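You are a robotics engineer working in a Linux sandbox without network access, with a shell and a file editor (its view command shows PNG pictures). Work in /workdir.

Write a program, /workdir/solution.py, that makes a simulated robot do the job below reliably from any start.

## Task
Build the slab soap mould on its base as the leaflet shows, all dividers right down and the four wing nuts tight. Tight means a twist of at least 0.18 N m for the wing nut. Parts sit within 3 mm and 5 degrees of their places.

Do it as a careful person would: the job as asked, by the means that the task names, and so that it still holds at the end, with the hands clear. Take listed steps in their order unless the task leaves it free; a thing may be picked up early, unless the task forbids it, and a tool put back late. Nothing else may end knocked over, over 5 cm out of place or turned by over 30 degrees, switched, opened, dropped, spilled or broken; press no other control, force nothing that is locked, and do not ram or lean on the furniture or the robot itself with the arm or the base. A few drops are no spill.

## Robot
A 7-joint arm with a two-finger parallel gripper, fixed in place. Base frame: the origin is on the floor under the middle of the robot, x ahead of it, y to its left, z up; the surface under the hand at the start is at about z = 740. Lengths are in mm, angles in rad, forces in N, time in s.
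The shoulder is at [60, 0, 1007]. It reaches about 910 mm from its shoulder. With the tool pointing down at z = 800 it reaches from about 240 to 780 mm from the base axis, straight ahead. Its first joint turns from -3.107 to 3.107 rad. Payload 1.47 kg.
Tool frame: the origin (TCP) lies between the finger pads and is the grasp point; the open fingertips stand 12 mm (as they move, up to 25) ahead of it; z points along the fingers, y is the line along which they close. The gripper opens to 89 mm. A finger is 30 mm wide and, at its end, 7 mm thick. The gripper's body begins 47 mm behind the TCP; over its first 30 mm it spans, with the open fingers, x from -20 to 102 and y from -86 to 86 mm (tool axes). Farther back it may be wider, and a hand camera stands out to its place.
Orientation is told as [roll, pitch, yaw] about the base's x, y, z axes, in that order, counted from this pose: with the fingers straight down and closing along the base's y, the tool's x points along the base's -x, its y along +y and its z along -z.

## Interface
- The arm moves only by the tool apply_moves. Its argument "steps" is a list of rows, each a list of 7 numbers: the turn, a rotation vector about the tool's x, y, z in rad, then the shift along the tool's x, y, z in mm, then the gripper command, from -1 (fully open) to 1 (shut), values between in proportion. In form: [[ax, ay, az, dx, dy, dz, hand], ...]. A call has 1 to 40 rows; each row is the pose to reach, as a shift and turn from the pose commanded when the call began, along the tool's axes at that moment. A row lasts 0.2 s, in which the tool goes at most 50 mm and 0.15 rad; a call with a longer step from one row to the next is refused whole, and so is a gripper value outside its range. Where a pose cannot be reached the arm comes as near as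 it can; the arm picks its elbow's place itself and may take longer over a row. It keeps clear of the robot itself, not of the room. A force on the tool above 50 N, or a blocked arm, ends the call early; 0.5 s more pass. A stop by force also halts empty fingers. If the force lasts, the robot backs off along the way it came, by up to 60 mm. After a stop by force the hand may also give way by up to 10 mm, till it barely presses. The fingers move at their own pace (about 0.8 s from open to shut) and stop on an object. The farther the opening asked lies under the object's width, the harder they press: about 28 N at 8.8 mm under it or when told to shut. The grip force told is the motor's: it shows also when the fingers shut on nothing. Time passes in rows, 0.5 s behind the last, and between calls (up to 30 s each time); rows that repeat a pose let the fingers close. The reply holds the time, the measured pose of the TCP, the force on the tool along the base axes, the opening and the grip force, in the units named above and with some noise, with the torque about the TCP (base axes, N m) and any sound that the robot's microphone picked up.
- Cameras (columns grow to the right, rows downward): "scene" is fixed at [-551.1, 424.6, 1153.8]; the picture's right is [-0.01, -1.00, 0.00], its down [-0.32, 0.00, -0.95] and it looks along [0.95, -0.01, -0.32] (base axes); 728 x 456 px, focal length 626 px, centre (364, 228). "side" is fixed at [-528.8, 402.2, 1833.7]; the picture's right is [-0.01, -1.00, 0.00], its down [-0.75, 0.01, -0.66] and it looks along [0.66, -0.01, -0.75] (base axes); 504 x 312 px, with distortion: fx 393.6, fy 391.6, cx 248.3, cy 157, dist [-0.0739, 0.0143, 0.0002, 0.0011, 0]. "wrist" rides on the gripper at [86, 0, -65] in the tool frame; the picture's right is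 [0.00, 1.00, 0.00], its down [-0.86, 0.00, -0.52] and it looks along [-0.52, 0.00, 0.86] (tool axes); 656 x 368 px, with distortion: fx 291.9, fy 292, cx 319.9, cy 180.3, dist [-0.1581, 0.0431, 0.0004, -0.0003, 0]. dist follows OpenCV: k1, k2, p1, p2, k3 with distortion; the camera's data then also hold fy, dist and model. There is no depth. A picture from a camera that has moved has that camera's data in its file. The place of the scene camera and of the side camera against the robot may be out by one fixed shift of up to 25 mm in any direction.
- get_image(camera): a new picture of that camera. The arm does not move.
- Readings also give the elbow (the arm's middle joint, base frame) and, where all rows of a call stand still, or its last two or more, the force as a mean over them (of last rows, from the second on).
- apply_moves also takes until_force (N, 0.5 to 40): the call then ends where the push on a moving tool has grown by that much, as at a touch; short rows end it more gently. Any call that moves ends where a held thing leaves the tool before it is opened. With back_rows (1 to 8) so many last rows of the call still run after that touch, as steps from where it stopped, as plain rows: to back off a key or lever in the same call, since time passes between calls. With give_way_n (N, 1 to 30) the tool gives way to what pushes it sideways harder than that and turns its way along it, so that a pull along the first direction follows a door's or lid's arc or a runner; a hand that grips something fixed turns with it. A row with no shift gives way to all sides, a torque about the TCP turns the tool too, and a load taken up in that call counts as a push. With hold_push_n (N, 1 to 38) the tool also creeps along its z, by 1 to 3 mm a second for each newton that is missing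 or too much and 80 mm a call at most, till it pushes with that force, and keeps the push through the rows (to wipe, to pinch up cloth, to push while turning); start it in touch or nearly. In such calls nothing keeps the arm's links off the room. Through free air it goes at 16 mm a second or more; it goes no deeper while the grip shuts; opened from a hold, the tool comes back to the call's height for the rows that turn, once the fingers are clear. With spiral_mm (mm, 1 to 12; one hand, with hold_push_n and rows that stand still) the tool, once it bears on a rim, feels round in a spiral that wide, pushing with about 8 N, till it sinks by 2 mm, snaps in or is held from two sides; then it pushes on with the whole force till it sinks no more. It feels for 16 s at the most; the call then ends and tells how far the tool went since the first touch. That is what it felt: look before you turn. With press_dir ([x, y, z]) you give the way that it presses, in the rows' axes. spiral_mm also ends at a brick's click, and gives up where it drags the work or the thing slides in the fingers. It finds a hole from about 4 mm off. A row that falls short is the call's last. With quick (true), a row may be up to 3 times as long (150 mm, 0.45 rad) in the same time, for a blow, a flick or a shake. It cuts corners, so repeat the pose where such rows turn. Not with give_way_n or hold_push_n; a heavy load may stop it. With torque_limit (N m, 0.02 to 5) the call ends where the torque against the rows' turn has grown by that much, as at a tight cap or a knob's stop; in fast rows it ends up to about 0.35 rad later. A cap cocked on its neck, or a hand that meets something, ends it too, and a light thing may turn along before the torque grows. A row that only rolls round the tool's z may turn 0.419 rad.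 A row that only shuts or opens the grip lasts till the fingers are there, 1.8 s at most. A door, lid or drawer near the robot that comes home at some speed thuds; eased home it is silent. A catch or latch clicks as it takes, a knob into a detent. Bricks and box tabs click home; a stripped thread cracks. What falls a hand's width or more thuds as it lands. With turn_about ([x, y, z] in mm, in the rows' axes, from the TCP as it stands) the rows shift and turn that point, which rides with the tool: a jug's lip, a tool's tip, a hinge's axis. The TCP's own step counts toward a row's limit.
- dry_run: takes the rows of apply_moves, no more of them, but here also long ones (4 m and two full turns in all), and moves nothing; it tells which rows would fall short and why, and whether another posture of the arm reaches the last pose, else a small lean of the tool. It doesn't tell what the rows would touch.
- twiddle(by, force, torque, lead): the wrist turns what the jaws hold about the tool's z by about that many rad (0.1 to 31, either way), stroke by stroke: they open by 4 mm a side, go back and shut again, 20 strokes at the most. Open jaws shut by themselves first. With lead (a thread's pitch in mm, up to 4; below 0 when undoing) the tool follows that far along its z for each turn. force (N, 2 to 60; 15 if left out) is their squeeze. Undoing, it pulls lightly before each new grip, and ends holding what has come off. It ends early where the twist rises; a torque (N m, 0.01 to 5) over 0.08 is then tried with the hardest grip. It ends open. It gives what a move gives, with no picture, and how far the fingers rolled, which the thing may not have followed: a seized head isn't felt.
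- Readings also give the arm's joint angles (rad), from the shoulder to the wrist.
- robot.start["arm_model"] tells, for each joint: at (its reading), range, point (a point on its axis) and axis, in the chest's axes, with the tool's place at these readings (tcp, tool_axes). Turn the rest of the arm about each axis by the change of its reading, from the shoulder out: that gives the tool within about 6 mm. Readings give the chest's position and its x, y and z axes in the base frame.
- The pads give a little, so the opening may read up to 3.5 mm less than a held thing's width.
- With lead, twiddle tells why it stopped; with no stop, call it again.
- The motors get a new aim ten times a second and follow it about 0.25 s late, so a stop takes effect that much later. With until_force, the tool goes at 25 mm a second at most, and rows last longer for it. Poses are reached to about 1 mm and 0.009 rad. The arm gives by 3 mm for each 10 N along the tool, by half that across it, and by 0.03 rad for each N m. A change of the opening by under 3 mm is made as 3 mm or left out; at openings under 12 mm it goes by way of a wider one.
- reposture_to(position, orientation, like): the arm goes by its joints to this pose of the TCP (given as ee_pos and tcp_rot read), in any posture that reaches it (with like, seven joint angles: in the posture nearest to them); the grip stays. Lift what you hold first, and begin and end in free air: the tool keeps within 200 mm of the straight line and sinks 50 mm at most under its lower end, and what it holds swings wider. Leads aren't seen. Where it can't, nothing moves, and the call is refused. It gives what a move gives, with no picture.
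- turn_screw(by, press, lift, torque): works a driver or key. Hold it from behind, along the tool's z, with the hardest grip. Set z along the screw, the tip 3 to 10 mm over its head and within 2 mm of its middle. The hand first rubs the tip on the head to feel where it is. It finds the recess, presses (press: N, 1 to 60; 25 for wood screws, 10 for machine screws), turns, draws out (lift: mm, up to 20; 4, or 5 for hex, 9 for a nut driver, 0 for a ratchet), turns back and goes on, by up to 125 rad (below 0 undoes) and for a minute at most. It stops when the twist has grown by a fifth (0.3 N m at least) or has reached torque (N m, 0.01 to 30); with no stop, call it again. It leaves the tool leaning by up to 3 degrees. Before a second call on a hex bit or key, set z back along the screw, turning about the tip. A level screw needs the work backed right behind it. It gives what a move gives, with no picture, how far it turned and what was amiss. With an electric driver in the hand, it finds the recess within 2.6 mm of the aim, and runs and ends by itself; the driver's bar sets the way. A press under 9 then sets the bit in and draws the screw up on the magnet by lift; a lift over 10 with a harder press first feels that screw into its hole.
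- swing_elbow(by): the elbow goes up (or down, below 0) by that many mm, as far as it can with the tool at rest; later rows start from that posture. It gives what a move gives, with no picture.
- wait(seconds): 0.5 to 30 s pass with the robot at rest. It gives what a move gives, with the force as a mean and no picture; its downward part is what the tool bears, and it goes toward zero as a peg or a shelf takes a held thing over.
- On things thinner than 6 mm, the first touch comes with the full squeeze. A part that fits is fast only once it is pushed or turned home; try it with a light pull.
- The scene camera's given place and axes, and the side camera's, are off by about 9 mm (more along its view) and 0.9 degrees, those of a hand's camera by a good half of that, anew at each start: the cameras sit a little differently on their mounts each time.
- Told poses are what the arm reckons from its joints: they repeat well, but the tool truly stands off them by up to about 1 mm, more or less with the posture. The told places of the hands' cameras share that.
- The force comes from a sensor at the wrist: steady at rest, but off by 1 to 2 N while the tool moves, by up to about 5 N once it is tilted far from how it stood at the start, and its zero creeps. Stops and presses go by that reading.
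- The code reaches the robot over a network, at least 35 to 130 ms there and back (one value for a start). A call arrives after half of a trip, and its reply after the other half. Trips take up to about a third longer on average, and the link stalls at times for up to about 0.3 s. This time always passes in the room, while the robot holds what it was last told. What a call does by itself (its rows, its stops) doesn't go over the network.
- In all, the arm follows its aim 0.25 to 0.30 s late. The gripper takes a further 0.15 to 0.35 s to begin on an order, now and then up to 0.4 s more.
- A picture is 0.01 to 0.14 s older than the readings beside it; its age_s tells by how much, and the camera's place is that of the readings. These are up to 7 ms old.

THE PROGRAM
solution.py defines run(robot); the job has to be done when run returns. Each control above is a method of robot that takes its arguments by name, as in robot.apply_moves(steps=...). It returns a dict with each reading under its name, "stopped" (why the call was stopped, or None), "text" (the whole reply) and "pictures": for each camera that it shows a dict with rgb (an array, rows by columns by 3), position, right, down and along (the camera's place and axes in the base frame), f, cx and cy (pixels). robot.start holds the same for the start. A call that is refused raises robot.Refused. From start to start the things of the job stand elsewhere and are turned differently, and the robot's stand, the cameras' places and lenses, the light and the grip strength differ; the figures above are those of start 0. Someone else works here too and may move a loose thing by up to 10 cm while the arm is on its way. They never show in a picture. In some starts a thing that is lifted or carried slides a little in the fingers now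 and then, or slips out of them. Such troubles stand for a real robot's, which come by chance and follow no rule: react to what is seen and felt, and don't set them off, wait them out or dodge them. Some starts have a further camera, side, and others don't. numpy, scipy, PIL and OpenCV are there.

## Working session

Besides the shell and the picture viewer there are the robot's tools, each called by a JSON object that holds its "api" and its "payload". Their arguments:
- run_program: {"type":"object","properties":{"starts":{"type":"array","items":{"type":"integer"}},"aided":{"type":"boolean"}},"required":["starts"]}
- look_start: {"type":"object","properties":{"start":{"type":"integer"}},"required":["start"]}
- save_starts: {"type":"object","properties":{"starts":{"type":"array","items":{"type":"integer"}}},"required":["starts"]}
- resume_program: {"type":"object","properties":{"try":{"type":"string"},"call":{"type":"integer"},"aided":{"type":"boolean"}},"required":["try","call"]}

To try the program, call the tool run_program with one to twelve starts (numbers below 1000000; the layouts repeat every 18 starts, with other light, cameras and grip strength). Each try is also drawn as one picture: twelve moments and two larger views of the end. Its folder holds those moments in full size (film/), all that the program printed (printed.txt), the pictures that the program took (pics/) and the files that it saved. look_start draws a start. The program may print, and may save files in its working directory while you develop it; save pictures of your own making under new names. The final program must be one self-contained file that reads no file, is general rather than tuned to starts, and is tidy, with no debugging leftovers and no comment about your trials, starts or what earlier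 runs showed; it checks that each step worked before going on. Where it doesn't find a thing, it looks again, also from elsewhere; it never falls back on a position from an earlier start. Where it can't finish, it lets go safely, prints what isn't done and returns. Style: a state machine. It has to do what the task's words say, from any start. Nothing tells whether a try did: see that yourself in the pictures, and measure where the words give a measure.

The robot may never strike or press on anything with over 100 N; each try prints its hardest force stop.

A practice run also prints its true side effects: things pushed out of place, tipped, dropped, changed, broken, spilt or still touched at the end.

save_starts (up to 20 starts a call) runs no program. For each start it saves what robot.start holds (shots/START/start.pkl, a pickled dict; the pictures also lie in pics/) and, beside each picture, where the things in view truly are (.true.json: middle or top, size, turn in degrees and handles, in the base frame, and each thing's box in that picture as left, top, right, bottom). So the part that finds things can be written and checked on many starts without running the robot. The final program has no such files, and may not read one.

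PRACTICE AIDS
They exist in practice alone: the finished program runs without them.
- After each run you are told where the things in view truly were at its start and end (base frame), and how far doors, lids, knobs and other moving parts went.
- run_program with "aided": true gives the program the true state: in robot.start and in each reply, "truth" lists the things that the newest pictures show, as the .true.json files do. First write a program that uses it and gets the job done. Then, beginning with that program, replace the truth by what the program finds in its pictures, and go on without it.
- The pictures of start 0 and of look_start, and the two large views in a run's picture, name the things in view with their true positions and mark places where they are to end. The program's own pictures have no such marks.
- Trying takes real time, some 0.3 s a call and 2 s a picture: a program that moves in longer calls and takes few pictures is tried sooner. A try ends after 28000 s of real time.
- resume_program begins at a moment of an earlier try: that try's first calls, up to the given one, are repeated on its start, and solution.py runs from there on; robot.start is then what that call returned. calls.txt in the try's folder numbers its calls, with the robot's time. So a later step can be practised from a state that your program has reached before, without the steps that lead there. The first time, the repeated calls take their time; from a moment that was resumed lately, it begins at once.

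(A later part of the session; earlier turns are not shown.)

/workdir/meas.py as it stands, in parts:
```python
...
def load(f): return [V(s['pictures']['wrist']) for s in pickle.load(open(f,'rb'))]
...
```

View /workdir/runs/061_start121/film.png

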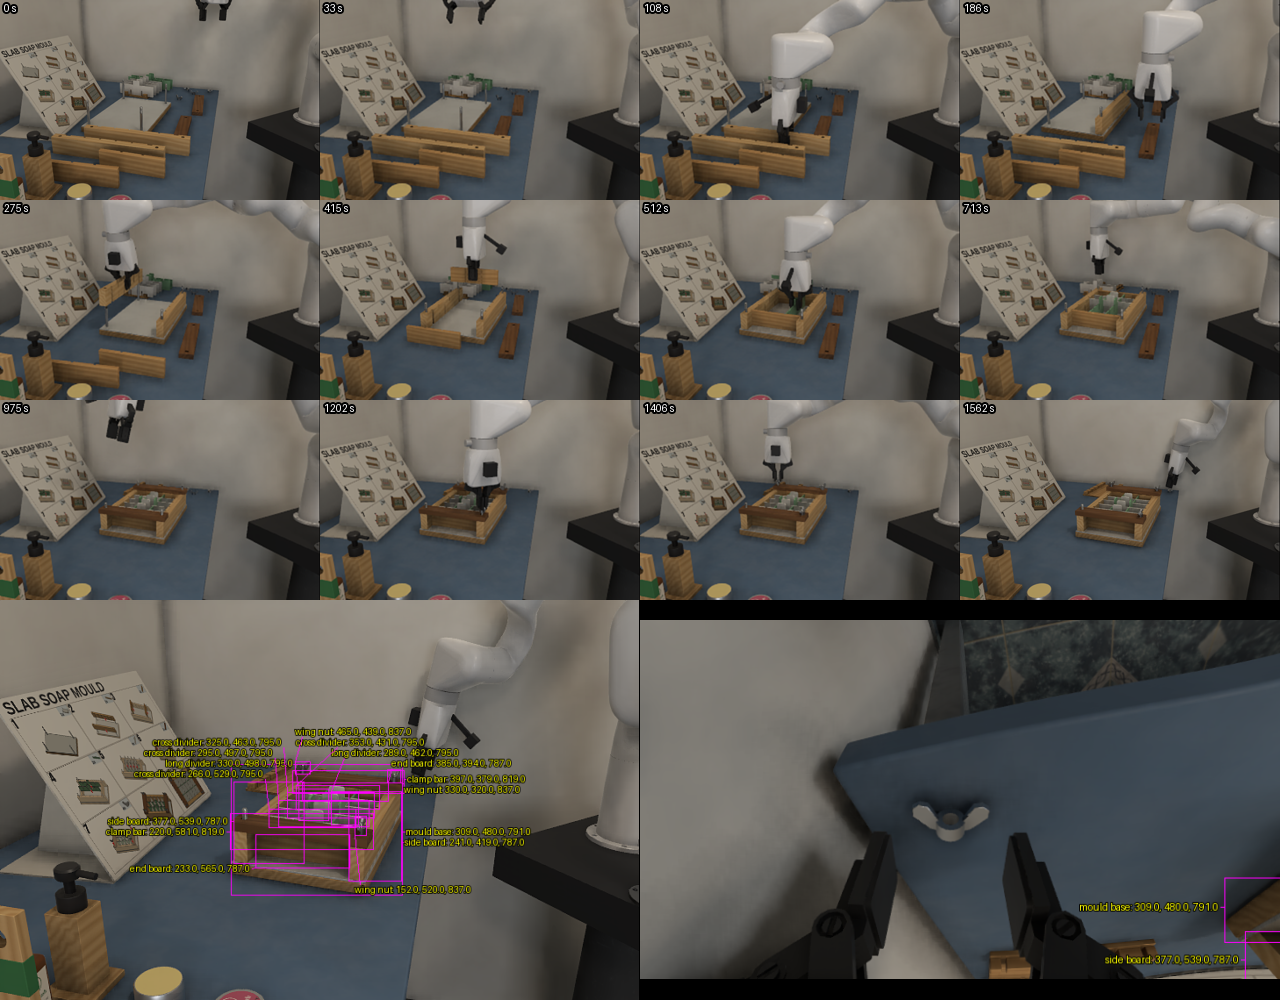

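```bash
cd /workdir && cat src/60_arm.py; sed -n 60,140p src/20_kinematics.py
```

```text
# ---------------------------------------------------------------- moving the arm

def best_posture(tools, hand, obstacles, room):
    """Joint angles for a row of tool poses, all with one swing of the elbow, or None."""
    best, best_worth = None, -math.inf
    for swing in SWINGS:
        joints, reached = postures(tools, swing)
        if not reached.all() or abs(np.diff(joints, axis=0)).max(initial=0) > 2.5:
            continue
        gap = clearance(joints, hand, obstacles).min()
        worth = min(gap, 30) - 10 * abs(swing) - 60 * max(abs(joints[:, 6]).max() - 2.7, 0)
        if gap >= room and worth > best_worth:
            best, best_worth = joints, worth
        if best_worth > 29:
            break
    return best


def waypoints(start, goal):
    """Postures by way of which the arm may get from start to goal, and the toll for each.

    The cheapest are low and between the two ends, from where a part would not fall far.
    """
    ends = links([start, goal])[:, 7]
    detours = [(rise, 0, 0) for rise in (25, 50, 85, 120)]
    detours += [(30, 0.25, 0), (60, 0.25, 0), (100, 0.25, 0), (120, 0.5, 0)]
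    detours += [(35, 0, 20), (60, 0, 40), (120, 0, 80), (200, 0, 120), (60, 0, 160)]
    tools = [pose(*((other - tool)[:2, 3] * share + unit(SHOULDER[:2] - tool[:2, 3]) * back), rise)
             @ tool for tool, other in (ends, ends[::-1]) for rise, share, back in detours]
    near_ends, reached = solve_joints(np.array(tools), np.repeat([start, goal], len(detours), 0))
    swung = [start + [first, -share * start[1], third, 0, 0, 0, 0]
             for first, share, third in ((0.4, 0, 0), (0, 0, 0.7), (0.3, 0.5, 0.5))]
    upright = [[first, 0, bearing - first, 1.6, 0, 1.54, roll]
               for bearing in np.linspace(-0.4, 1.7, 8) for roll in (start[6], goal[6])
               for first in (start[0], bearing)]
    nodes = np.concatenate([near_ends[reached], swung, upright])
    tolls = np.full(len(nodes), 700.0)
    tolls[:reached.sum()] = 40 + (np.array(2 * detours) @ [1.5, 0, 3])[reached]
    return nodes, tolls


def scattered(start, goal):
    """Postures strewn round both ends of a route, for when no orderly one leads through."""
    offsets = np.random.default_rng(0).normal(size=(150, 7)) * [0.3, 0.3, 0.4, 0.4, 0.6, 0.5, 0.6]
    nodes = np.tile([start, (start + goal) / 2, goal], (50, 1)) + offsets - [0, 0.2, 0, 0, 0, 0, 0]
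    return nodes, np.full(len(nodes), 300.0)


def beeline(start, goal):
    """Postures between two others that keep the tool on the straight line from one to the other."""
    joints = np.linspace(start, goal, 5)
    tools = links(joints)[:, 7]
    tools[:, :3, 3] = np.linspace(tools[0, :3, 3], tools[-1, :3, 3], len(tools))
    straight, reached = solve_joints(tools[1:-1], joints[1:-1])
    return straight[reached & (abs(straight - joints[1:-1]).max(1) < 0.8)]


def route_length(a, b):
    return np.linalg.norm((a - b) * [500, 500, 200, 350, 150, 200, 110], axis=-1)


def plan_route(start, goal, hand, obstacles, room, sources=(waypoints,)):
    """Joint waypoints from start to goal that keep away from the obstacles, or None."""
    ends = np.array([start, goal])
    end_gaps = clearance(ends, hand, obstacles)

    def is_free(a, b):
        joints = np.linspace(a, b, int(route_length(a, b) / 15) + 2)
        needed = (end_gaps - 2 + 0.15 * route_length(joints[:, None], ends)).min(1)
        return (clearance(joints, hand, obstacles) >= np.minimum(needed, room)).all()

    if is_free(start, goal):
        return [goal]
    nodes, tolls = map(np.concatenate, zip(*(source(start, goal) for source in sources)))
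    clear = ((nodes > LOWEST + 0.1) & (nodes < HIGHEST - 0.1)).all(1)
    clear &= clearance(nodes, hand, obstacles) > 12
    nodes, tolls = np.concatenate([ends, nodes[clear]]), np.r_[0, 0, tolls[clear]]
    queue, done = [(0.0, 0.0, [0])], set()
    while queue:
        _, cost, path = heapq.heappop(queue)
        here = path[-1]
        if here in done or (here and not is_free(nodes[path[-2]], nodes[here])):
            continue
        if here == 1:
            return list(nodes[path[1:]])
        done.add(here)
        for k in set(range(len(nodes))) - done:
            so_far = cost + route_length(nodes[here], nodes[k]) + tolls[k]
            heapq.heappush(queue, (so_far + route_length(nodes[k], goal), so_far, path + [k]))
    return None


def find_route(start, goal, hand, obstacles, stations=()):
    """A route with as much room as is to be had, by those of the stations that lie clear."""
    for k, station in enumerate(stations):
        if clearance(station, hand, obstacles)[0] > 15:
            first = plan_route(start, station, hand, obstacles, 15)
            rest = first and find_route(station, goal, hand, obstacles, stations[k + 1:])
            if rest:
                return first + rest
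    return (plan_route(start, goal, hand, obstacles, 30)
            or plan_route(start, goal, hand, obstacles, 12)
            or plan_route(start, goal, hand, obstacles, 8, (waypoints, scattered)))


class Arm:
    """The robot's controls in terms of poses, with its newest readings."""

    def __init__(self, robot):
        self.robot = robot
        self.lens = Lens()
        self.read(robot.start)
        self.aim = self.tool
        self.opening = self.width

    def read(self, reply):
        roll, pitch, yaw = reply["tcp_rot"]
        self.tool = pose(*reply["ee_pos"], yaw, pitch, roll) @ FINGERS_DOWN
        self.joints = np.array(reply["joint angles"])
        self.force, self.torque = np.array(reply["ft_force"]), np.array(reply["torque"])
        self.width, self.stopped = reply["grip_width"], reply["stopped"]

    @property
    def downward(self):
        """The way down, in the tool's axes."""
        return (-self.aim[2, :3]).tolist()

    def follow(self, poses, **options):
        """Takes the tool through the poses, a row each. Tells whether it got to the end."""
        shut = min(max(1 - 2 * self.opening / WIDEST, -1), 1)
        shifts = [inverse(self.aim) @ frame for frame in poses]
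        rows = [[*map(float, spin_of(shift)), *map(float, shift[:3, 3]), shut] for shift in shifts]
        self.read(self.robot.apply_moves(steps=rows, **options))
        start, self.aim = self.aim, poses[-1]
        if self.stopped and "until_force" in options:
            way = unit(self.aim[:3, 3] - start[:3, 3])
            self.aim = pose(*(way * (way @ (self.tool[:3, 3] - self.aim[:3, 3])))) @ self.aim
        elif self.stopped or "hold_push_n" in options:
            self.aim = self.tool
        return self.is_on_aim(12, 0.04) and not self.stopped

    def is_on_aim(self, shift, turn):
        """Whether the tool stands so near its aim; if not, its pose counts as the aim."""
        miss = inverse(self.aim) @ self.tool
        if np.linalg.norm(miss[:3, 3]) > shift or np.linalg.norm(spin_of(miss)) > turn:
            self.aim = self.tool
            return False
        return True

    def glide(self, goal, step=25.0, turn=0.12, **options):
        """Takes the tool to the goal along a straight line."""
        shift = inverse(self.aim) @ goal
        six = np.r_[shift[:3, 3], spin_of(shift)]
        count = int(max(np.linalg.norm(six[:3]) / step, np.linalg.norm(six[3:]) / turn)) + 1
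        poses = [self.aim @ nudge(six * k / count) for k in range(1, count + 1)]
        return all(self.follow(poses[k:k + 40], **options) for k in range(0, count, 40))

    def creep(self, goal, **options):
        """Glides to the goal, making up for how the tool now stands off its aim."""
        return self.glide(goal @ inverse(self.tool) @ self.aim, **options)

    def rise(self, height, **options):
        return self.glide(lifted(self.aim, height), **options)

    def roll(self, angle, step, lead=0.0, **options):
        """Turns the tool about its own axis, clockwise for a positive angle, like a screw."""
        count = int(abs(angle) / step) + 1
        angles = np.arange(1, count + 1) * angle / count
        return self.follow([self.aim @ pose(z=lead * a / (2 * math.pi), yaw=a) for a in angles],
                           **options)

    def set_opening(self, opening):
        self.opening = opening
        self.follow([self.aim] * 2)

    def travel(self, route):
        """Goes through the postures, one after the other."""
        for start, end in zip([self.joints] + route, route):
            count = int(abs(end - start)[:6].max() / 0.9) + 1
            for here, there in itertools.pairwise(np.linspace(start, end, count + 1)):
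                self.pass_on(here, there)

    def pass_on(self, start, end, halvings=3):
        """Goes from one posture to the next; by halves if the robot finds no way in one go."""
        try:
            self.repose(end)
        except self.robot.Refused:
            if halvings:
                for here, there in itertools.pairwise(np.linspace(start, end, 3)):
                    self.pass_on(here, there, halvings - 1)
            elif not self.glide(links(end)[0, 7], step=10, turn=0.03):
                raise

    def repose(self, joints):
        goal = links(joints)[0, 7]
        angles = Rotation.from_matrix((goal @ FINGERS_DOWN)[:3, :3]).as_euler("xyz")
        self.read(self.robot.reposture_to(position=goal[:3, 3].tolist(),
                                          orientation=angles.tolist(), like=joints.tolist()))
        self.aim = self.tool if self.stopped else goal
        if self.stopped:
            raise Setback(f"the arm was stopped on its way ({self.stopped})")

    def rest(self, seconds=0.5):
        self.read(self.robot.wait(seconds=seconds))

    def picture(self):
        self.rest()
        self.is_on_aim(1.6, 0.012)
        picture = self.robot.get_image(camera="wrist")["pictures"]["wrist"]
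        return View(picture, self.lens, self.tool, max(self.width, 0))


def postures(tools, swing):
    """Elbow-up joint angles for the tool poses with the third joint at swing."""
    tools = np.reshape(tools, (-1, 4, 4))
    wrist = tools[:, :3, 3] - 247 * tools[:, :3, 2] - SHOULDER
    bearing = np.arctan2(wrist[:, 1], wrist[:, 0])
    seed = np.tile([0, 0.3, 0, 1.6, 0, 1.2, 0.0], (len(tools), 1))
    seed[:, 2] = swing
    seed[:, 0] = bearing - 0.7 * seed[:, 2]
    seed[:, 6] = bearing - np.arctan2(tools[:, 1, 1], tools[:, 0, 1]) - math.pi / 2
    return solve_joints(tools, seed)


def tip_reach(opening):
    """How far the fingertips stand ahead of the TCP."""
    return math.sqrt(55 ** 2 - (35.5 - (WIDEST - opening) / 2) ** 2) - 30.0


def finger_boxes(opening):
    tip, half = tip_reach(opening), opening / 2
    spans = []
    for side in (-1, 1):
        spans += [(-15, 15, side * half, side * (half + 6.5), tip - 11, tip),
                  (-15, 15, side * half, side * (half + 12.5), tip - 45, tip - 11),
                  (-15, 15, side * half, side * (half + 28), tip - 65, tip - 45)]
    return Boxes.spanning(*spans)


def hand_boxes(opening):
    wide = 50 + 36 * opening / WIDEST
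    body = Boxes.spanning((-20, 20, -wide, wide, -90, -40), (-36, 36, -50, 50, -140, -50),
                          (-54, -36, -25, 25, -120, -78), (68, 110, -22, 22, -102, -58),
                          (30, 80, -12, 12, -135, -85))
    return Boxes.joined([finger_boxes(opening), body])


def clearance(joints, hand, obstacles):
    """Least gap between the arm, with the given boxes on its tool, and the obstacles."""
    chain = links(joints)
    count = len(chain)
    balls = np.stack([chain[:, link] @ pose(*middle) for link, middle, _ in LINK_BALLS], 1)
    radii = np.tile([ball[2] for ball in LINK_BALLS], count)
    arm = Boxes(balls, np.zeros((len(radii), 3)), radii)
    return np.minimum(arm.gaps(obstacles).reshape(count, -1).min(1),
                      hand.at(chain[:, 7]).gaps(obstacles).reshape(count, -1).min(1))
```

```bash
cd /workdir && cat > solution.py <<'EOF'
import numpy as np
def run(robot):
    r = robot.start
    print(r["ee_pos"], r["tcp_rot"], r["ft_force"], r["joint angles"])
    g = 1 - 2 * 50.4 / 89
    for k in range(22):
        r = robot.apply_moves(steps=[[0,0,0,0,0,2,g],[0,0,0,0,0,2,g],[0,0,0,0,0,2,g]])
        print(k, r["ee_pos"], r["ft_force"], r["torque"], r["stopped"], r["joint angles"] if k%5==0 else "")
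        if np.linalg.norm(r["ft_force"]) > 12 or r["stopped"]:
            print(r["text"]); break
    robot.get_image(camera="scene"); robot.get_image(camera="wrist")
EOF
```

```text
(no output)
```

{"api": "resume_program", "payload": {"try": "060_start121", "call": 845}}

```text
start 121: the program ran to its end; ended at 1586 s after 24 calls; force stops 1, the hardest at 50 N; side effects: none; picture: runs/062_start121/film.png
truly, at the start (base frame, mm): mould base middle [396.0, 560.0, 791.0], turned -48.0 degrees; side board middle [195.0, 642.0, 765.0], turned -134.0 degrees; end board middle [89.0, 705.0, 765.0], turned -136.0 degrees; clamp bar middle [213.0, 466.0, 747.0], turned 47.0 degrees; side board middle [180.0, 733.0, 765.0], turned -134.0 degrees; end board middle [104.0, 818.0, 765.0], turned -131.0 degrees; clamp bar middle [379.0, 267.0, 747.0], turned 49.0 degrees; long divider middle [692.0, 326.0, 779.0], turned 36.0 degrees; long divider middle [711.0, 300.0, 779.0], turned 36.0 degrees; cross divider middle [617.0, 430.0, 779.0], turned 36.0 degrees; cross divider middle [636.0, 404.0, 779.0], turned 36.0 degrees; cross divider middle [655.0, 378.0, 779.0], turned 36.0 degrees; cross divider middle [673.0, 352.0, 779.0], turned 36.0 degrees; wing nut middle [483.0, 290.0, 750.0], turned 6.0 degrees; wing nut middle [580.0, 178.0, 748.0], turned 178.0 degrees; wing nut middle [512.0, 187.0, 750.0], turned 38.0 degrees
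truly, at the end (base frame, mm): mould base middle [309.0, 480.0, 791.0], turned -49.0 degrees; side board middle [241.0, 419.0, 787.0], turned -49.0 degrees; end board middle [385.0, 394.0, 787.0], turned 41.0 degrees; clamp bar middle [220.0, 581.0, 819.0], turned 132.0 degrees; side board middle [377.0, 539.0, 787.0], turned 132.0 degrees; end board middle [233.0, 565.0, 787.0], turned -138.0 degrees; clamp bar middle [397.0, 379.0, 819.0], turned 131.0 degrees; long divider middle [289.0, 462.0, 795.0], turned -48.0 degrees; long divider middle [330.0, 498.0, 795.0], turned -48.0 degrees; cross divider middle [266.0, 529.0, 795.0], turned 41.0 degrees; cross divider middle [295.0, 497.0, 795.0], turned 41.0 degrees; cross divider middle [353.0, 431.0, 795.0], turned 41.0 degrees; cross divider middle [325.0, 463.0, 795.0], turned 41.0 degrees; wing nut middle [152.0, 520.0, 837.0], turned 136.0 degrees; wing nut middle [465.0, 439.0, 837.0], turned 106.0 degrees; wing nut middle [330.0, 320.0, 837.0], turned -72.0 degrees
[493.6, 97.3, 825.0] [-0.004, -0.178, 0.527] [-0.1, -0.1, 0.6] [0.337, 0.068, -0.122, 2.48, 0.143, 0.428, 2.704]
0 [493.8, 97.6, 823.1] [0.2, 0.2, 1.0] [-0.03, 0.07, 0.03] None [0.335, 0.072, -0.122, 2.482, 0.145, 0.421, 2.704]
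1 [494.3, 98.5, 821.6] [0.2, -0.1, 1.1] [-0.01, 0.06, 0.04] None 
2 [494.3, 98.5, 819.4] [0.0, 0.2, 0.9] [-0.04, 0.02, 0.03] None 
3 [494.7, 98.3, 816.9] [-1.1, 1.6, 0.5] [-0.05, 0.0, 0.02] None 
4 [494.9, 98.3, 815.2] [-0.7, 0.6, 2.0] [-0.08, 0.01, 0.0] None 
5 [495.3, 99.1, 813.3] [0.1, -0.2, 0.9] [0.03, 0.05, 0.03] None [0.337, 0.105, -0.117, 2.478, 0.161, 0.391, 2.693]
6 [495.9, 99.4, 811.1] [-1.2, 2.0, 1.2] [-0.15, -0.01, -0.01] None 
7 [495.9, 99.3, 809.9] [0.1, 0.2, 0.7] [-0.02, 0.05, 0.03] None 
8 [496.2, 99.5, 807.6] [-2.4, 2.1, 1.9] [-0.19, -0.15, -0.04] None 
9 [495.9, 99.5, 805.3] [-1.6, 0.9, 0.3] [-0.03, -0.05, -0.03] None 
10 [497.0, 100.3, 804.1] [-2.5, 1.8, 2.5] [-0.22, -0.15, -0.09] None [0.34, 0.134, -0.115, 2.48, 0.164, 0.356, 2.697]
11 [497.5, 100.3, 801.9] [-3.0, 2.3, 2.1] [-0.25, -0.2, -0.09] None 
12 [497.1, 100.6, 800.2] [-1.3, 1.3, 1.8] [-0.13, -0.04, -0.02] None 
13 [497.5, 100.7, 798.0] [-2.1, 2.8, 0.9] [-0.15, -0.1, 0.0] None 
14 [497.9, 100.7, 795.6] [-2.6, 3.3, 2.0] [-0.26, -0.13, -0.04] None 
15 [498.1, 100.9, 793.8] [-3.4, 3.0, 2.8] [-0.29, -0.21, -0.09] None [0.342, 0.166, -0.112, 2.477, 0.173, 0.325, 2.691]
16 [498.4, 101.0, 792.5] [-4.5, 3.0, 3.9] [-0.34, -0.33, -0.13] None 
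17 [498.7, 101.2, 790.3] [-3.6, 3.1, 3.8] [-0.35, -0.24, -0.1] None 
18 [498.5, 101.4, 788.3] [-4.1, 3.7, 2.9] [-0.34, -0.27, -0.1] None 
19 [499.5, 101.8, 786.0] [-4.1, 3.8, 3.1] [-0.38, -0.23, -0.13] None 
20 [499.3, 101.9, 784.7] [-4.3, 3.9, 3.8] [-0.43, -0.3, -0.13] None [0.346, 0.197, -0.108, 2.475, 0.185, 0.295, 2.684]
21 [499.7, 102.2, 781.8] [-3.7, 3.9, 2.9] [-0.33, -0.21, -0.08] None
```

```bash
cd /workdir && cp final_060.py solution.py && python3 - <<'EOF'
import glob,os,json
import numpy as np
run='060_start121'
L=[l.split() for l in open(f'runs/{run}/calls.txt')]
calls=[(int(l[0]),float(l[1])) for l in L if 'get_image' in l]
pics=sorted((f for f in glob.glob(f'runs/{run}/pics/*.png') if not os.path.basename(f).startswith('000')),key=lambda f:int(os.path.basename(f).split('_')[0]))
for (c,t),p in zip(calls,pics):
    if c in (509,562,642,721,746,844,908,934):
        j=json.load(open(p[:-4]+'.json')); P=np.array(j['position']); w=np.array(j['along']); d=np.array(j['down']); r=np.array(j['right'])
        z=-0.52*d+0.86*w; x=-0.86*d-0.52*w
        print(c,(P-86*x+65*z).round(1),z.round(2))
EOF
sed -n 1,229p src/80_job.py
```

```text
509 [484.  289.3 840.7] [-0. -0. -1.]
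562 [512.1 186.4 840.3] [-0. -0. -1.]
642 [459.1 306.1 840.4] [-0.   -0.   -1.01]
721 [579.7 182.8 833.7] [-0.01 -0.18 -0.99]
746 [467.  247.4 841. ] [ 0. -0. -1.]
844 [493.6  96.9 833.1] [ 0.16  0.08 -0.99]
908 [492.4  95.5 835. ] [ 0.3   0.17 -0.94]
934 [468.9 248.1 841.2] [-0.   -0.   -1.01]
# ---------------------------------------------------------------- the job

# Views of the bench: the point looked at, and the camera's distance, bearing and pitch.
SURVEY = [(-300, 230, 440, 90, 0.54), (-130, 200, 420, 0, 0.54), (-260, 260, 420, 0, 0.54),
          (-420, 240, 420, 0, 0.45), (-480, 300, 440, 90, 0.6), (-660, 220, 440, 90, 0.54),
          (-480, 240, 420, 180, 0.54), (-620, 240, 420, 180, 0.54), (-760, 220, 420, 180, 0.54),
          (-900, 220, 440, 180, 0.7)]
# Each further survey looks from other places.
SURVEY_SHIFTS = [(0, 0), (30, -70), (-40, 60), (-60, -40)]
# How much nearer the wall may be than the fixed camera shows it.
WALL_DOUBT = 140.0
# How a part may sit in the fingers as it was taken; and its shift and turn between the pads
# after a far slide and after a slight one.
AS_TAKEN = np.array([1.5, 0.3, 0.3, 0.003, 0.002, 0.003])
AS_SLID = ((4.7, 0.077), (1.4, 0.024))
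# After a longer slide than this, a picture no longer tells how the part hangs.
LONGEST_SLIDE = 10.0
# Shifts along and across a part by which it is tried in the mouth of its seat.
TRIALS = [(0, 0), (0, 0.9), (0, -0.9), (1.3, 0), (-1.3, 0), (1.3, 0.9), (-1.3, -0.9), (1.3, -0.9),
          (-1.3, 0.9), (2.6, 0), (-2.6, 0), (0, 1.8), (0, -1.8)]
RIGHT_DOWN = 2.5
# The fingers turn a nut as a loose fork, which lets the wings lag by a fixed angle.
FORK = 13.0
FORK_LAG = 0.29
THREAD_PITCH = 1.25
THREAD_LENGTH = 8.3
HALF_TURN = math.pi - 1e-3
RUNNING_TORQUE = 0.12
# Of this, about 0.1 N m is the pads' friction on the stud.
FINAL_TORQUE = 0.52
# How often the work on one part may go wrong, and how often it may be planned anew.
MOST_SETBACKS = 9
MOST_CHOICES = 40


class Job:
    """The state machine. Each state does one step and returns the state that follows."""

    def __init__(self, robot):
        self.robot, self.arm = robot, Arm(robot)
        self.scene = self.transfer = self.held = self.views = self.last_fetched = None
        self.last_held = np.eye(4)
        self.surveys = self.progress = self.setbacks = self.choices = self.attempts = 0
        self.doubts = []

    def run(self):
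        state = self.orient
        while state:
            state = self.step(state)

    def step(self, state):
        try:
            return state()
        except (Setback, self.robot.Refused) as trouble:
            print(f"Setback in {state.__name__}: {trouble}")
            self.setbacks += 1
            return self.recover if self.setbacks <= MOST_SETBACKS else self.give_up

    # ---- means that the states share

    def go_to(self, joints, opening):
        """Travels to the posture with the part in hand, the fingers no wider than at either end.

        A nut, which would roll if it fell, goes the straight way and not round by the edge.
        """
        arm = self.arm
        if opening < arm.opening:
            arm.set_opening(opening)
        hand = hand_boxes(max(arm.width, 0))
        if self.held:
            kind, held = self.held.kind, inverse(self.transfer.hold)
            sagged = kind.solid.at(held @ pose(z=-min(SAG, kind.size[2] / 2))).grown(-10)
            hand = Boxes.joined([hand, kind.solid.at(held), sagged])
        for _ in range(3):
            stations = beeline(arm.joints, joints) if self.held and self.held.kind is NUT else ()
            route = find_route(arm.joints, joints, hand, self.scene.obstacles(self.held), stations)
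            if route or not arm.rise(35, step=10, until_force=5):
                break
        if not route:
            raise Setback("no clear way for the arm")
        arm.travel(route)
        if opening > arm.opening:
            arm.set_opening(opening)

    def view_of(self, point, distance, bearing, pitch, opening=WIDEST):
        """A picture of the point, or None if the arm can't get there."""
        tool = aimed_at(point, distance, bearing, pitch)
        joints = best_posture(tool, hand_boxes(opening), self.scene.obstacles(), 12)
        if joints is None:
            return None
        self.go_to(joints[0], opening)
        return self.arm.picture()

    def circle(self, point, distance, pitch):
        """Pictures of the point from all round, more slanted where the reach calls for it."""
        views = [first_of(self.view_of(point, distance, bearing_of(point) + turn, pitch - slant)
                          for slant in (0, 0.25, 0.5)) for turn in (-2.3, -0.8, 0.8, 2.3)]
        return [view for view in views if view]

    def look_at(self, point, distance):
        """Pictures of the point from all round, and from straight above."""
        above = self.view_of(point, distance, bearing_of(point), 0.54)
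        return self.circle(point, distance, 0.1) + ([above] if above else [])

    def tour(self, stations):
        bench = self.scene.bench @ pose(*SURVEY_SHIFTS[self.surveys % len(SURVEY_SHIFTS)])
        views = [self.view_of(place(bench, [x, y, 0]), distance,
                              heading(bench) + math.radians(bearing), pitch)
                 for x, y, distance, bearing, pitch in stations]
        return [view for view in views if view]

    @property
    def leniency(self):
        """How much less a thing need look like a nut after setbacks, as it may rest oddly."""
        return 0.05 * min(max(self.setbacks - 1, 0), 5)

    def is_holding(self):
        return self.arm.width > 1.5 and "left the tool" not in (self.arm.stopped or "")

    def check_held(self):
        if not self.is_holding():
            raise Setback(f"the {self.held.kind.name} has left the fingers")

    def note_released(self):
        if self.held:
            self.held, self.last_held = None, self.arm.tool @ inverse(self.transfer.hold)

    def let_go(self):
        self.note_released()
        self.arm.set_opening(max(self.transfer.grip.width, self.arm.width) + PLAY)
        self.arm.glide(drawn_back(self.arm.aim, LIFT), step=15)

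    def note_built(self):
        scene, transfer, part = self.scene, self.transfer, self.transfer.part
        part.frame = scene.target(part.kind, transfer.seat) @ transfer.flip
        part.seat = transfer.seat @ transfer.flip
        scene.loose.remove(part)
        scene.built.append(part)

    def note_unseated(self):
        part = self.scene.built.pop()
        part.seat, part.is_astray = None, True
        self.scene.loose.append(part)

    # ---- finding things

    def orient(self):
        """Finds the bench: roughly from afar, then the wall by it from well to its left."""
        arm = self.arm
        fixed = [View(self.robot.get_image(camera="scene")["pictures"]["scene"], Lens())]
        balance_on_brightest(fixed)
        bench = find_bench(fixed) @ pose(-WALL_DOUBT)
        shoulder, hand = place(inverse(bench), [SHOULDER, arm.tool[:3, 3]])[:, 0]
        bench = bench @ pose(max(0, shoulder + 250, hand + 50))
        self.scene = Scene(bench)
        views = []
        for station in SURVEY:
            views += self.tour([station])
            if 0 < len(views) < 3:
                balance_on_brightest(views)
                wall = place(inverse(bench), find_bench(views)[:3, 3])[0]
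                self.scene = Scene(bench @ pose(wall))
        balance_on_brightest(views)
        self.scene.bench = find_bench(views)
        self.surveys += 1
        self.scene.update(views)
        self.views = views
        return self.calibrate

    def calibrate(self):
        """Learns closely how the camera sits, from near views with the hand turned all round."""
        scene = self.scene
        near = self.circle(place(scene.base.frame, [0, 0, PLATE + 15]), 167, 0.0)
        parts = [part for part in scene.parts if part.kind is not NUT]
        calibrate(parts, self.views + near, (4, 2, 1.2, 1.2))
        return self.choose

    def survey(self):
        """Looks the whole bench over again, and from nearer where a part was last fetched."""
        views = [] if self.last_fetched is None else self.look_at(self.last_fetched, 320)
        views += self.tour(SURVEY)
        self.surveys += 1
        self.scene.update(views, self.leniency)
        for part in self.scene.loose:
            turn_right_way_up(part, self.last_held)
        return self.choose

    def choose(self):
        scene = self.scene
        kind = scene.due()
        if kind is None:
            return self.finish
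        if len(scene.built) > self.progress:
            self.progress, self.setbacks, self.choices = len(scene.built), 0, 0
        self.choices += 1
        if self.choices > MOST_CHOICES:
            return self.give_up
        parts = [part for part in scene.loose if part.kind is kind]
        parts.sort(key=lambda part: -part.middle[2] * part.is_astray)
        if not parts:
            raise Setback(f"no {kind.name} is to be seen")
        self.transfer = (plan_clearing(scene, parts) or plan_transfer(scene, parts)
                         or plan_slide(scene, parts) or plan_drag(scene, parts))
        if self.transfer:
            return self.sight if self.transfer.part.needs_sight else self.approach
        if all(part.is_astray for part in parts):
            raise Setback(f"there is no way to bring a {kind.name} to its place")
        for part in parts:
            part.is_astray = True
        return self.choose

    def sight(self):
        return self.sight_nut if self.transfer.part.kind is NUT else self.sight_fallen

    def sight_fallen(self):
        """Looks at a fallen part from close by, which tells how it rests."""
        part = self.transfer.part
        views = self.look_at(part.middle, 260)
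        if len(views) > 1 and settle(part, views, solids(self.scene.parts, part)) < 0.55:
            raise Setback(f"the {part.kind.name} is not where it was")
        part.needs_sight = False
        return self.choose

    def sight_nut(self):
        """Looks at a nut from close above, which tells how it lies and if another is beside it."""
        scene, nut = self.scene, self.transfer.part
        middle = nut.middle
        for distance, pitch, turn in itertools.product((165, 240), (0.54, 0.8),
                                                       (0, -0.8, 0.8, -1.6, 1.6, -2.4, 2.4)):
```

```bash
cd /workdir && cat > solution.py <<'EOF'
def run(robot):
    print(robot.start["text"][:1500])
EOF
cat src/75_grasps.py
```

```text
# ---------------------------------------------------------------- planning grips and places

PITCHES = (0.0, 0.17, -0.17, 0.35, -0.35, 0.52, -0.52)
# Where the fingertips may take a part: places along it, and their height over its underside.
HOLDS = {SIDE: [(x, z) for z in (12, 22) for x in (0, 30, -30, 60, -60)],
         END: [(x, z) for z in (12, 24, 34) for x in (0, 25, -25, 50, -50, 68, -68)],
         LONG: [(0, 26), (0, 40), (44, 24), (-44, 24)],
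         CROSS: [(0, 26), (0, 40)],
         BAR: [(x, 2.5) for x in (0, 25, -25, 50, -50)]}
SPARE_HOLDS = {SIDE: [(x, 35) for x in (0, 30, -30, 60, -60)],
               END: [],
               LONG: [(0, 52)] + [(x, z) for z in (26, 35) for x in (44, -44, 88, -88, 108, -108)],
               CROSS: [(0, 52)] + [(x, z) for z in (24, 35) for x in (54, -54, 80, -80)],
               BAR: [(x, 7) for x in (0, 25, -25, 50, -50)]}
FLAT_HOLDS = {SIDE: (0, 40, -40, 80, -80), END: (0, 40, -40, 70, -70), BAR: (0, 40, -40, 70, -70),
              LONG: (44, -44, 88, -88, 108, -108), CROSS: (50, -50, 66, -66, 80, -80)}
PLAY = 11.0
# How high a part is lifted, and how high it arrives over the mouth of its seat or over the bench.
LIFT = 65.0
NUT_LIFT = 30.0
HOVER = 36.0
DESCENT = 45.0
# How much lower than it was taken a part may come to hang in the fingers.
SAG = 27.0
# How far from the bench's edges a nut is set down where there is the room.
NUT_MARGIN = 120.0
NUT_SPAN = NUT.size[0]
NUT_OPENING = NUT_SPAN + PLAY
# The last joint's angle at which the hand begins to turn a nut.
FIRST_ROLL = -1.7


class Grip:
    """The tool's pose in a part's frame, and the part's width between the pads.

    A grip that feels goes on down until the fingers touch what the part lies on. Where the
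    fingers would not fit into the mould, the part is let go so many mm short of its seat.
    """

    def __init__(self, tips, width, feels=False, short=0.0):
        self.tool = tips @ FINGERS_DOWN @ pose(z=-tip_reach(width))
        self.width, self.hand = width, hand_boxes(width + PLAY)
        self.feels, self.short = feels, short

    def pinched(self, tool):
        """The tool's pose nearest to the given one in which the pads lie flat on the part."""
        across = self.tool[:3, 1]
        flat = np.eye(3) - np.outer(across, across)
        ahead = unit(flat @ tool[:3, 2])
        origin = self.tool[:3, 3] + flat @ (tool[:3, 3] - self.tool[:3, 3])
        return np.vstack([np.c_[np.cross(across, ahead), across, ahead, origin], [0, 0, 0, 1]])


def drawn_back(tool, distance):
    """The tool's pose after backing off along its pads, as nearly upward as they allow."""
    across, ahead = tool[:3, 1], tool[:3, 2]
    return pose(*distance * unit(UP - across * across[2] - ahead * abs(across[2]))) @ tool


def are_alike(tool, other):
    """Whether two poses of the tool put the fingers in much the same place."""
    return (np.linalg.norm((tool - other)[:3, 3]) < 3
            and abs((tool * other)[:3, :3].sum(0)).min() > 0.998)


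def leaning_grips(holds, pitches=PITCHES, shifts=(0,), frame=np.eye(4), feels=False,
                  either_way=False):
    """Grips for holds (x, y, z, yaw, width), the upright ones first.

    A shift brings the hold nearer to the fingertips' lower corner, or to either corner.
    """
    rated = []
    for hold, pitch, shift, flip in itertools.product(holds, pitches, shifts, (0, math.pi)):
        x, y, z, yaw, width = hold
        if either_way or shift * pitch >= 0:
            lowest = 2.5 + 15 * abs(math.sin(pitch)) - shift * math.sin(pitch)
            tips = frame @ pose(x, y, max(z, lowest), yaw + flip, pitch) @ pose(-shift)
            rated.append((abs(x) / 3 + 2 * abs(z - holds[0][2]) + 60 * abs(pitch),
                          Grip(tips, width, feels)))
    return [grip for _, grip in sorted(rated, key=lambda pair: pair[0])]


def face_grips(kind, holds):
    return [grip for grip in leaning_grips([(x, 0, z, 0, kind.size[1]) for x, z in holds])
            if grip.hand.at(grip.tool).gaps(kind.solid).min() > 2]


def tab_grips(kind):
    """Grips across a divider's tab, for a hand that leans out of the divider's plane."""
    leans_and_corners = [(0.0, -9, 50), (0.45, -6, 56), (0.8, -4, 58), (0.96, 0.2, 58),
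                         (0.8, 0.2, 58), (1.2, 0.2, 60)]
    return [Grip(pose(yaw=side) @ pose(0, y, z, QUARTER, lean) @ pose(15, yaw=flip),
                 2 * kind.solid.halves[1, 0], y > 0, 25.0)
            for lean, y, z in leans_and_corners for side in (0, math.pi) for flip in (0, math.pi)]


def on_face(kind, side):
    """How a part rests on the bench when its +y (side 1) or its -y (side -1) looks up."""
    return pose(0, side * kind.solid.halves[0, 2], kind.size[1] / 2, roll=side * QUARTER)


def edge_grips(kind, places):
    """Grips across the height of a part that lies on one of its faces."""
    width = 46 if kind in DIVIDERS else kind.size[2]
    holds = [(x, 0, z, 0, width) for z in {0, int(kind.size[1] / 8) * 4} for x in places]
    return [grip for side in (1, -1) for grip in leaning_grips(
        holds, PITCHES[:5], frame=inverse(on_face(kind, side)), feels=kind in DIVIDERS)]


GRIPS = {kind: face_grips(kind, holds) for kind, holds in HOLDS.items()}
GRIPS[NUT] = leaning_grips([(0, 0, 11, 0, 4)], [0.0])
# For parts that have fallen: grips to seat them, to shift them and to stand them up.
SPARE_GRIPS = {kind: GRIPS[kind] + face_grips(kind, SPARE_HOLDS[kind])
               + (tab_grips(kind) if kind in DIVIDERS else []) for kind in HANDLED}
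SPARE_GRIPS[NUT] = GRIPS[NUT]
FLAT_GRIPS = {kind: edge_grips(kind, places) for kind, places in FLAT_HOLDS.items()}
RAISING_GRIPS = {kind: edge_grips(kind, (x, -x)) for kind, x in ((SIDE, 80), (END, 65), (BAR, 75))}


def shifting_grips(rest):
    """Grips that only shift a nut. They may stand askew to it, as the pads turn it into line."""
    grips = []
    for skew, off in ((0.0, 8), (0.3, 5), (-0.3, 5)):
        if rest is UPRIGHT:
            holds = [(0, 0, 4, skew, 16), (0, 0, 5, QUARTER + skew, NUT_SPAN)]
            grips += leaning_grips(holds, PITCHES, (-off, off))
            grips += leaning_grips([(x, 0, 11, skew, 4) for x in (-23, 23)], PITCHES[:3])
        else:
            by_tips, by_ends = (0, -4.25, 3, QUARTER + skew, NUT_SPAN), (0, 0, 3, skew, 20)
            grips += leaning_grips([by_tips], PITCHES, (-off, off), inverse(rest), True)
            grips += leaning_grips([by_ends], PITCHES[:5], (0,), inverse(rest), True)
    return grips


def fishing_grips(rest):
    """Grips from every side, and over the rack's floor, for a nut that lies in a tight spot."""
    holds = []
    for yaw in np.arange(12) * math.pi / 12:
        corners = place(pose(yaw=-yaw) @ rest, np.concatenate(NUT_PIECES))
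        x, y, _ = place(pose(yaw=yaw), (corners.min(0) + corners.max(0)) / 2)
        holds += [(x, y, z, yaw, np.ptp(corners[:, 1])) for z in (3, RACK_FLOOR + 2)]
    return leaning_grips(holds, PITCHES, (0, -9, 9), inverse(rest), True, either_way=True)


def righting_grips(rest):
    """Grips on the wing tips of a fallen nut, in which it can be turned towards its foot.

    The hand leans towards the wings, and the fingers' lower corner stands beside their tips.
    """
    leans = [(0.175, 12), (0.35, 10), (0.52, 8)][:1 if rest is TIPPED else 3]
    corners = [pose(0, -4.25 - beside, 2.2, QUARTER, -lean) for lean, beside in leans]
    return [Grip(inverse(rest) @ corner @ pose(15), NUT_SPAN, True) for corner in corners]


# Let go like this, a nut falls on its foot.
NEARLY_UPRIGHT = pose(z=6, roll=0.384)
HANDLES = leaning_grips([(0, 0, 32, 0, SIDE.size[1])], [0.0])


def suits(grip, rest):
    """Whether the hand stays over the bench when it takes a part that rests so."""
    bench = Boxes.spanning((-500, 500, -500, 500, -500, 0))
    return grip.hand.at(rest @ grip.tool).gaps(bench).min() > 1


class Transfer:
    """How a part gets to a goal: the grip, and the arm's postures over both ends."""

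    def __init__(self, part, grip, over_part, goal, over_goal, seat=None, flip=None):
        self.part, self.grip, self.over_part = part, grip, over_part
        self.goal, self.over_goal, self.seat, self.flip = goal, over_goal, seat, flip
        self.origin, self.hold = part.frame, grip.tool


class Planner:
    """Finds grips and places that the arm can reach without touching anything."""

    def __init__(self, scene, part, sunk=0, keep_free=NOTHING):
        self.scene, self.part, self.keep_free = scene, part, keep_free
        self.obstacles = scene.obstacles(part, sunk)
        self.grips = (SPARE_GRIPS if part.is_astray else GRIPS)[part.kind]

    def run_from(self, tool, grip, end):
        """The posture at the end of a clear straight run of the tool, or None."""
        is_near = reach_to(tool @ pose(z=-247)) < 715 and tool[2, 2] < 0.1
        if not is_near or grip.hand.at(tool).gaps(self.obstacles).min() < 1:
            return None
        joints = best_posture(np.linspace(tool, end, 4), grip.hand, self.obstacles, 1.0)
        return None if joints is None else joints[-1]

    def taking_from(self, frame, grip):
        return self.run_from(frame @ grip.tool, grip, drawn_back(frame @ grip.tool, LIFT))

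    def lowering_to(self, frame, grip, height):
        return self.run_from(frame @ grip.tool, grip, lifted(frame @ grip.tool, height))

    def takings(self, grips):
        """Those of the grips that can take the part where it is, each with its posture."""
        frame = self.part.frame
        for grip in grips:
            if not any(are_alike(frame @ grip.tool, tool) for tool in self.scene.spurned):
                over_part = self.taking_from(frame, grip)
                if over_part is not None:
                    yield grip, over_part

    def seatings(self, grip):
        """(goal, posture, seat, flip) for the free seats that the grip allows."""
        scene, kind = self.scene, self.part.kind
        for seat in scene.free_seats(kind):
            target = scene.target(kind, seat)
            if kind is NUT:
                start = bearing_of(target[:3, 3]) - FIRST_ROLL - heading(target @ grip.tool)
                turns = [start] if self.can_screw(target @ pose(yaw=start) @ grip.tool) else []
            else:
                turns = [0.0] if kind in (SIDE, END) else [0.0, math.pi]
            for flip in (pose(yaw=turn) for turn in turns):
                over_goal = self.lowering_to(lifted(target @ flip, grip.short), grip,
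                                             scene.entry(kind) + HOVER - grip.short)
                if over_goal is not None:
                    yield target @ flip, over_goal, seat, flip

    def can_screw(self, tool):
        sweep = np.array([tool @ pose(yaw=roll) for roll in np.arange(-0.5, 4.1, 0.3)])
        hand = hand_boxes(NUT_OPENING)
        return reach_to(tool) < 685 and best_posture(sweep, hand, self.obstacles, 3.0) is not None

    def free_places(self, rest):
        """Poses on the free bench for the part, resting as given, the handiest first."""
        bench, margin = self.scene.bench, NUT_MARGIN * (self.part.kind is NUT)

        def bother(spot):
            x, y = place(inverse(bench), spot[:3, 3])[:2]
            return (abs(reach_to(spot) - 430) + apart(spot, self.part.frame) / 4
                    + 3 * max(margin + x, margin - y, 0))

        spots = sorted((bench @ pose(x, y) for x in np.arange(-900, -90, 30.0)
                        for y in np.arange(60, 400, 30.0)), key=bother)
        turns = np.radians(sorted(range(-150, 181, 30), key=abs))
        goals = [pose(*spot[:3, 3], heading(self.part.frame) + turn) @ rest
                 for spot in spots for turn in turns]
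        rooms = self.scene.room_at(self.part.kind.solid, goals, [self.part], self.keep_free)
        return [goal for least, most in ((30, math.inf), (12, 30))
                for goal, room in zip(goals, rooms) if least < room <= most]

    def edge_places(self):
        """Poses in which the part stands askew on the bench's front edge, one end over it."""
        goals = [self.scene.bench @ pose(x, 15, 0, flip + side * slant)
                 for x in np.arange(-900, -90, 25.0) for flip in (0, math.pi) for side in (-1, 1)
                 for slant in (0.28, 0.38, 0.52, 0.7, 1.0)]
        goals.sort(key=lambda goal: abs(reach_to(goal) - 500) + apart(goal, self.part.frame) / 4
                   + 100 * np.linalg.norm(spin_of(inverse(goal) @ self.part.frame)))
        others = self.scene.things([self.part])
        return [goal for goal in goals if self.part.kind.solid.at(goal).gaps(others).min() > 9]

    def direct(self):
        """The transfer of the part to a seat in one grip, or None."""
        if self.part.kind is NUT and rest_of(self.part) is not UPRIGHT:
            return None
        for grip, over_part in self.takings(self.grips):
            for seating in self.seatings(grip):
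                return Transfer(self.part, grip, over_part, *seating)
        return None

    def asides(self, grips, goals, next_grip, falling=np.eye(4), tries=2):
        """For the first few grips, transfers to a place where the next grip can take the part.

        Once let go there, it may move on by falling.
        """
        for grip, over_part in itertools.islice(self.takings(grips), tries):
            for goal in goals[:600]:
                over_goal = self.lowering_to(goal, grip, DESCENT)
                if over_goal is not None and all(self.taking_from(*taking) is not None for taking
                                                 in ((goal, grip), (goal @ falling, next_grip))):
                    yield Transfer(self.part, grip, over_part, goal, over_goal)
                    break

    def aside(self, *wishes):
        return first_of(self.asides(*wishes))

    def restings(self):
        """Rests on the bench near to the part's own, each with the grips to shift it in."""
        part, upward = self.part, self.part.frame[2, 1]
        if part.kind is NUT:
            rest = rest_of(part)
            return [(rest, shifting_grips(rest) + fishing_grips(rest))]
        rests = [(UPRIGHT, self.grips)] if abs(upward) < 0.85 else []
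        if abs(upward) > 0.45:
            rests.append((on_face(part.kind, np.sign(upward)), FLAT_GRIPS[part.kind]))
        return [(rest, [grip for grip in grips if suits(grip, rest)]) for rest, grips in rests]

    def shift(self):
        """The transfer of the part, resting as it does, to a handier place, or None."""
        return first_of(self.aside(grips, self.free_places(rest), grips[0])
                        for rest, grips in self.restings())

    def indirect(self):
        """The transfer that brings the part nearer to a state in which it can be seated."""
        return first_of(self.onward_from(*resting) for resting in self.restings())

    def onward_from(self, rest, shifting):
        kind = self.part.kind
        later_rest = rest if kind in DIVIDERS else UPRIGHT
        wanted = first_of(grip for grip in self.grips
                       if suits(grip, later_rest) and any(self.seatings(grip)))
        if wanted is None:
            return None
        transfer, grips = None, [wanted]
        if rest is not later_rest and kind is not NUT:
            grips = [grip for grip in RAISING_GRIPS[kind] if suits(grip, rest)]
            transfer = min(self.asides(grips, self.edge_places(), wanted, tries=8), default=None,
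                           key=lambda way: route_length(way.over_part, way.over_goal))
        elif rest is LYING:
            grips = righting_grips(rest)
            transfer = self.aside(grips, self.free_places(NEARLY_UPRIGHT), wanted,
                                  inverse(NEARLY_UPRIGHT))
        elif rest is TIPPED:
            grips, let_go = righting_grips(rest), lifted(LYING, 4)
            transfer = self.aside(grips, self.free_places(let_go), righting_grips(LYING)[0],
                                  inverse(let_go) @ LYING)
        return transfer or self.aside(shifting, self.free_places(rest), grips[0])

    def drag(self):
        """The transfer in which the shut fingers, bearing on the part, drag it into the open."""
        scene, part = self.scene, self.part
        ignored = [part] + [other for other in scene.loose if other.kind is NUT]
        rated = []
        for angle in heading(part.frame) + np.arange(12) * math.pi / 6:
            steps = np.arange(0, 200, 10)
            moves = [pose(step * math.cos(angle), step * math.sin(angle)) for step in steps]
            rooms = scene.room_at(part.solid, moves, ignored)
            count = np.argmin(np.r_[rooms > min(rooms[0], 2) - 2, False])
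            rated += [(min(room, 25) - step / 30 - max(reach_to(move @ part.frame) - 600, 0) / 5,
                       move) for step, move, room in zip(steps, moves[:count], rooms) if step > 15]
        level = pose(*part.solid.frames[0, :3, 3], heading(part.frame))
        holds = [(x, 0, part.kind.size[1] / 2 + 4 + x * part.frame[2, 0], yaw, 0)
                 for x in (0, 40, -40) for yaw in (0, QUARTER) if abs(x) < part.kind.size[0] / 2]
        takings = list(self.takings(leaning_grips(holds, frame=inverse(part.frame) @ level)))
        for _, move in sorted(rated, key=lambda pair: -pair[0]):
            for grip, over_part in takings:
                tool = part.frame @ grip.tool
                if self.run_from(move @ tool, grip, tool) is not None:
                    return Transfer(part, grip, over_part, move @ part.frame, None)
        return None


def plan_transfer(scene, parts):
    """The best transfer for one of the parts, or None."""
    return first_of(way(Planner(scene, part, sunk)) for way, sunk, part
                    in itertools.product((Planner.direct, Planner.indirect), (0, 65), parts))


def plan_clearing(scene, parts):
    """The transfer that takes a fallen part off the mould, to its seat if it is due, or None."""
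    space = Boxes.spanning((-158, 158, -106, 106, PLATE, 200)).at(scene.base.frame)
    strays = [part for part in scene.loose if part.is_astray and part.solid.gaps(space).min() < 0]
    return (plan_transfer(scene, [part for part in strays if part in parts])
            or first_of(Planner(scene, part).shift() for part in strays)
            or plan_drag(scene, strays))


def plan_drag(scene, parts):
    """The transfer that drags one of the fallen parts to where it can be gripped, or None."""
    return first_of(Planner(scene, part, 65).drag() for part in parts if part.is_astray)


def useful_slide(scene, parts, across, ignored):
    """The shift of the mould, clear of all but the ignored parts, that lets parts be seated."""
    home = scene.base.frame

    def worth(slide):
        carry_along(scene.mould, slide @ home)
        planners = [Planner(scene, part) for part in parts]
        if parts[0].kind is NUT:
            count = len(list(planners[0].seatings(GRIPS[NUT][0])))
        else:
            count = any(planner.direct() for planner in planners)
        carry_along(scene.mould, home)
        return count

    best, most = None, worth(np.eye(4))
    enough = len(scene.free_seats(NUT)) if parts[0].kind is NUT else 1
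    for sign in (-1, 1):
        slides = [pose(*(sign * step * across)) for step in range(10, 160, 10)]
        rooms = scene.room_at(solids(scene.mould), slides, scene.mould + ignored)
        free = slides[:np.argmin(np.r_[rooms, 0] > 8)]
        for slide, further in zip(free, free[1:] + free[-1:]):
            if most < enough and (count := worth(slide)) > most:
                best, most = further, count
    return best


def plan_slide(scene, parts):
    """The transfer of the near side board that slides the mould to where a part can be seated.

    If a loose part is in the way of that, the transfer that clears it away.
    """
    handle = min(scene.guides(END), key=lambda side: reach_to(side.frame), default=None)
    taking = handle and first_of(Planner(scene, handle).takings(HANDLES))
    if not taking:
        return None
    slide = useful_slide(scene, parts, handle.frame[:3, 1], [])
    if slide is not None:
        return Transfer(handle, *taking, slide @ handle.frame, None)
    movable = [part for part in scene.loose if part.kind not in DIVIDERS]
    slide = useful_slide(scene, parts, handle.frame[:3, 1], movable)
    if slide is None:
        return None
    slid = solids(scene.mould).at(slide)
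    return Planner(scene, min(movable, key=lambda part: part.solid.gaps(slid).min()),
                   keep_free=slid).shift()
```

{"api": "resume_program", "payload": {"try": "060_start121", "call": 845}}

```text
start 121: the program ran to its end; ended at 1560 s after 0 calls; force stops 1, the hardest at 50 N; side effects: none; picture: runs/063_start121/film.png
truly, at the start (base frame, mm): mould base middle [396.0, 560.0, 791.0], turned -48.0 degrees; side board middle [195.0, 642.0, 765.0], turned -134.0 degrees; end board middle [89.0, 705.0, 765.0], turned -136.0 degrees; clamp bar middle [213.0, 466.0, 747.0], turned 47.0 degrees; side board middle [180.0, 733.0, 765.0], turned -134.0 degrees; end board middle [104.0, 818.0, 765.0], turned -131.0 degrees; clamp bar middle [379.0, 267.0, 747.0], turned 49.0 degrees; long divider middle [692.0, 326.0, 779.0], turned 36.0 degrees; long divider middle [711.0, 300.0, 779.0], turned 36.0 degrees; cross divider middle [617.0, 430.0, 779.0], turned 36.0 degrees; cross divider middle [636.0, 404.0, 779.0], turned 36.0 degrees; cross divider middle [655.0, 378.0, 779.0], turned 36.0 degrees; cross divider middle [673.0, 352.0, 779.0], turned 36.0 degrees; wing nut middle [483.0, 290.0, 750.0], turned 6.0 degrees; wing nut middle [580.0, 178.0, 748.0], turned 178.0 degrees; wing nut middle [512.0, 187.0, 750.0], turned 38.0 degrees
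truly, at the end (base frame, mm): mould base middle [309.0, 480.0, 791.0], turned -49.0 degrees; side board middle [241.0, 419.0, 787.0], turned -49.0 degrees; end board middle [385.0, 394.0, 787.0], turned 41.0 degrees; clamp bar middle [220.0, 581.0, 819.0], turned 132.0 degrees; side board middle [377.0, 539.0, 787.0], turned 132.0 degrees; end board middle [233.0, 565.0, 787.0], turned -138.0 degrees; clamp bar middle [397.0, 379.0, 819.0], turned 131.0 degrees; long divider middle [289.0, 462.0, 795.0], turned -48.0 degrees; long divider middle [330.0, 498.0, 795.0], turned -48.0 degrees; cross divider middle [266.0, 529.0, 795.0], turned 41.0 degrees; cross divider middle [295.0, 497.0, 795.0], turned 41.0 degrees; cross divider middle [353.0, 431.0, 795.0], turned 41.0 degrees; cross divider middle [325.0, 463.0, 795.0], turned 41.0 degrees; wing nut middle [152.0, 520.0, 837.0], turned 136.0 degrees; wing nut middle [465.0, 439.0, 837.0], turned 106.0 degrees; wing nut middle [330.0, 320.0, 837.0], turned -72.0 degrees
time_s: 1560.0
ee_pos: [493.6, 97.3, 825.0]
tcp_rot: [-0.004, -0.178, 0.527]
ft_force: [-0.1, -0.1, 0.6]
torque: [0.01, 0.02, 0.04]
grip_width: 50.4
grip_force: 0.1
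joint angles: [0.337, 0.068, -0.122, 2.48, 0.143, 0.428, 2.704]
elbow: [130.1, 17.9, 1296.0]
joints allow a turn about the tool's z of: [0.349, -5.76]
chest position: [-0.0, -0.0, 1007.1]
chest axes: [[1.0, 0.0, 0.0], [0.0, 1.0, 0.0], [0.0, 0.0, 1.0]]
stops so far: 1, the hardest at 50 N
stopped in row 2: the force on the tool passed its limit at 50 N (the readings are from after the stop); the commanded pose is now the measured one
```

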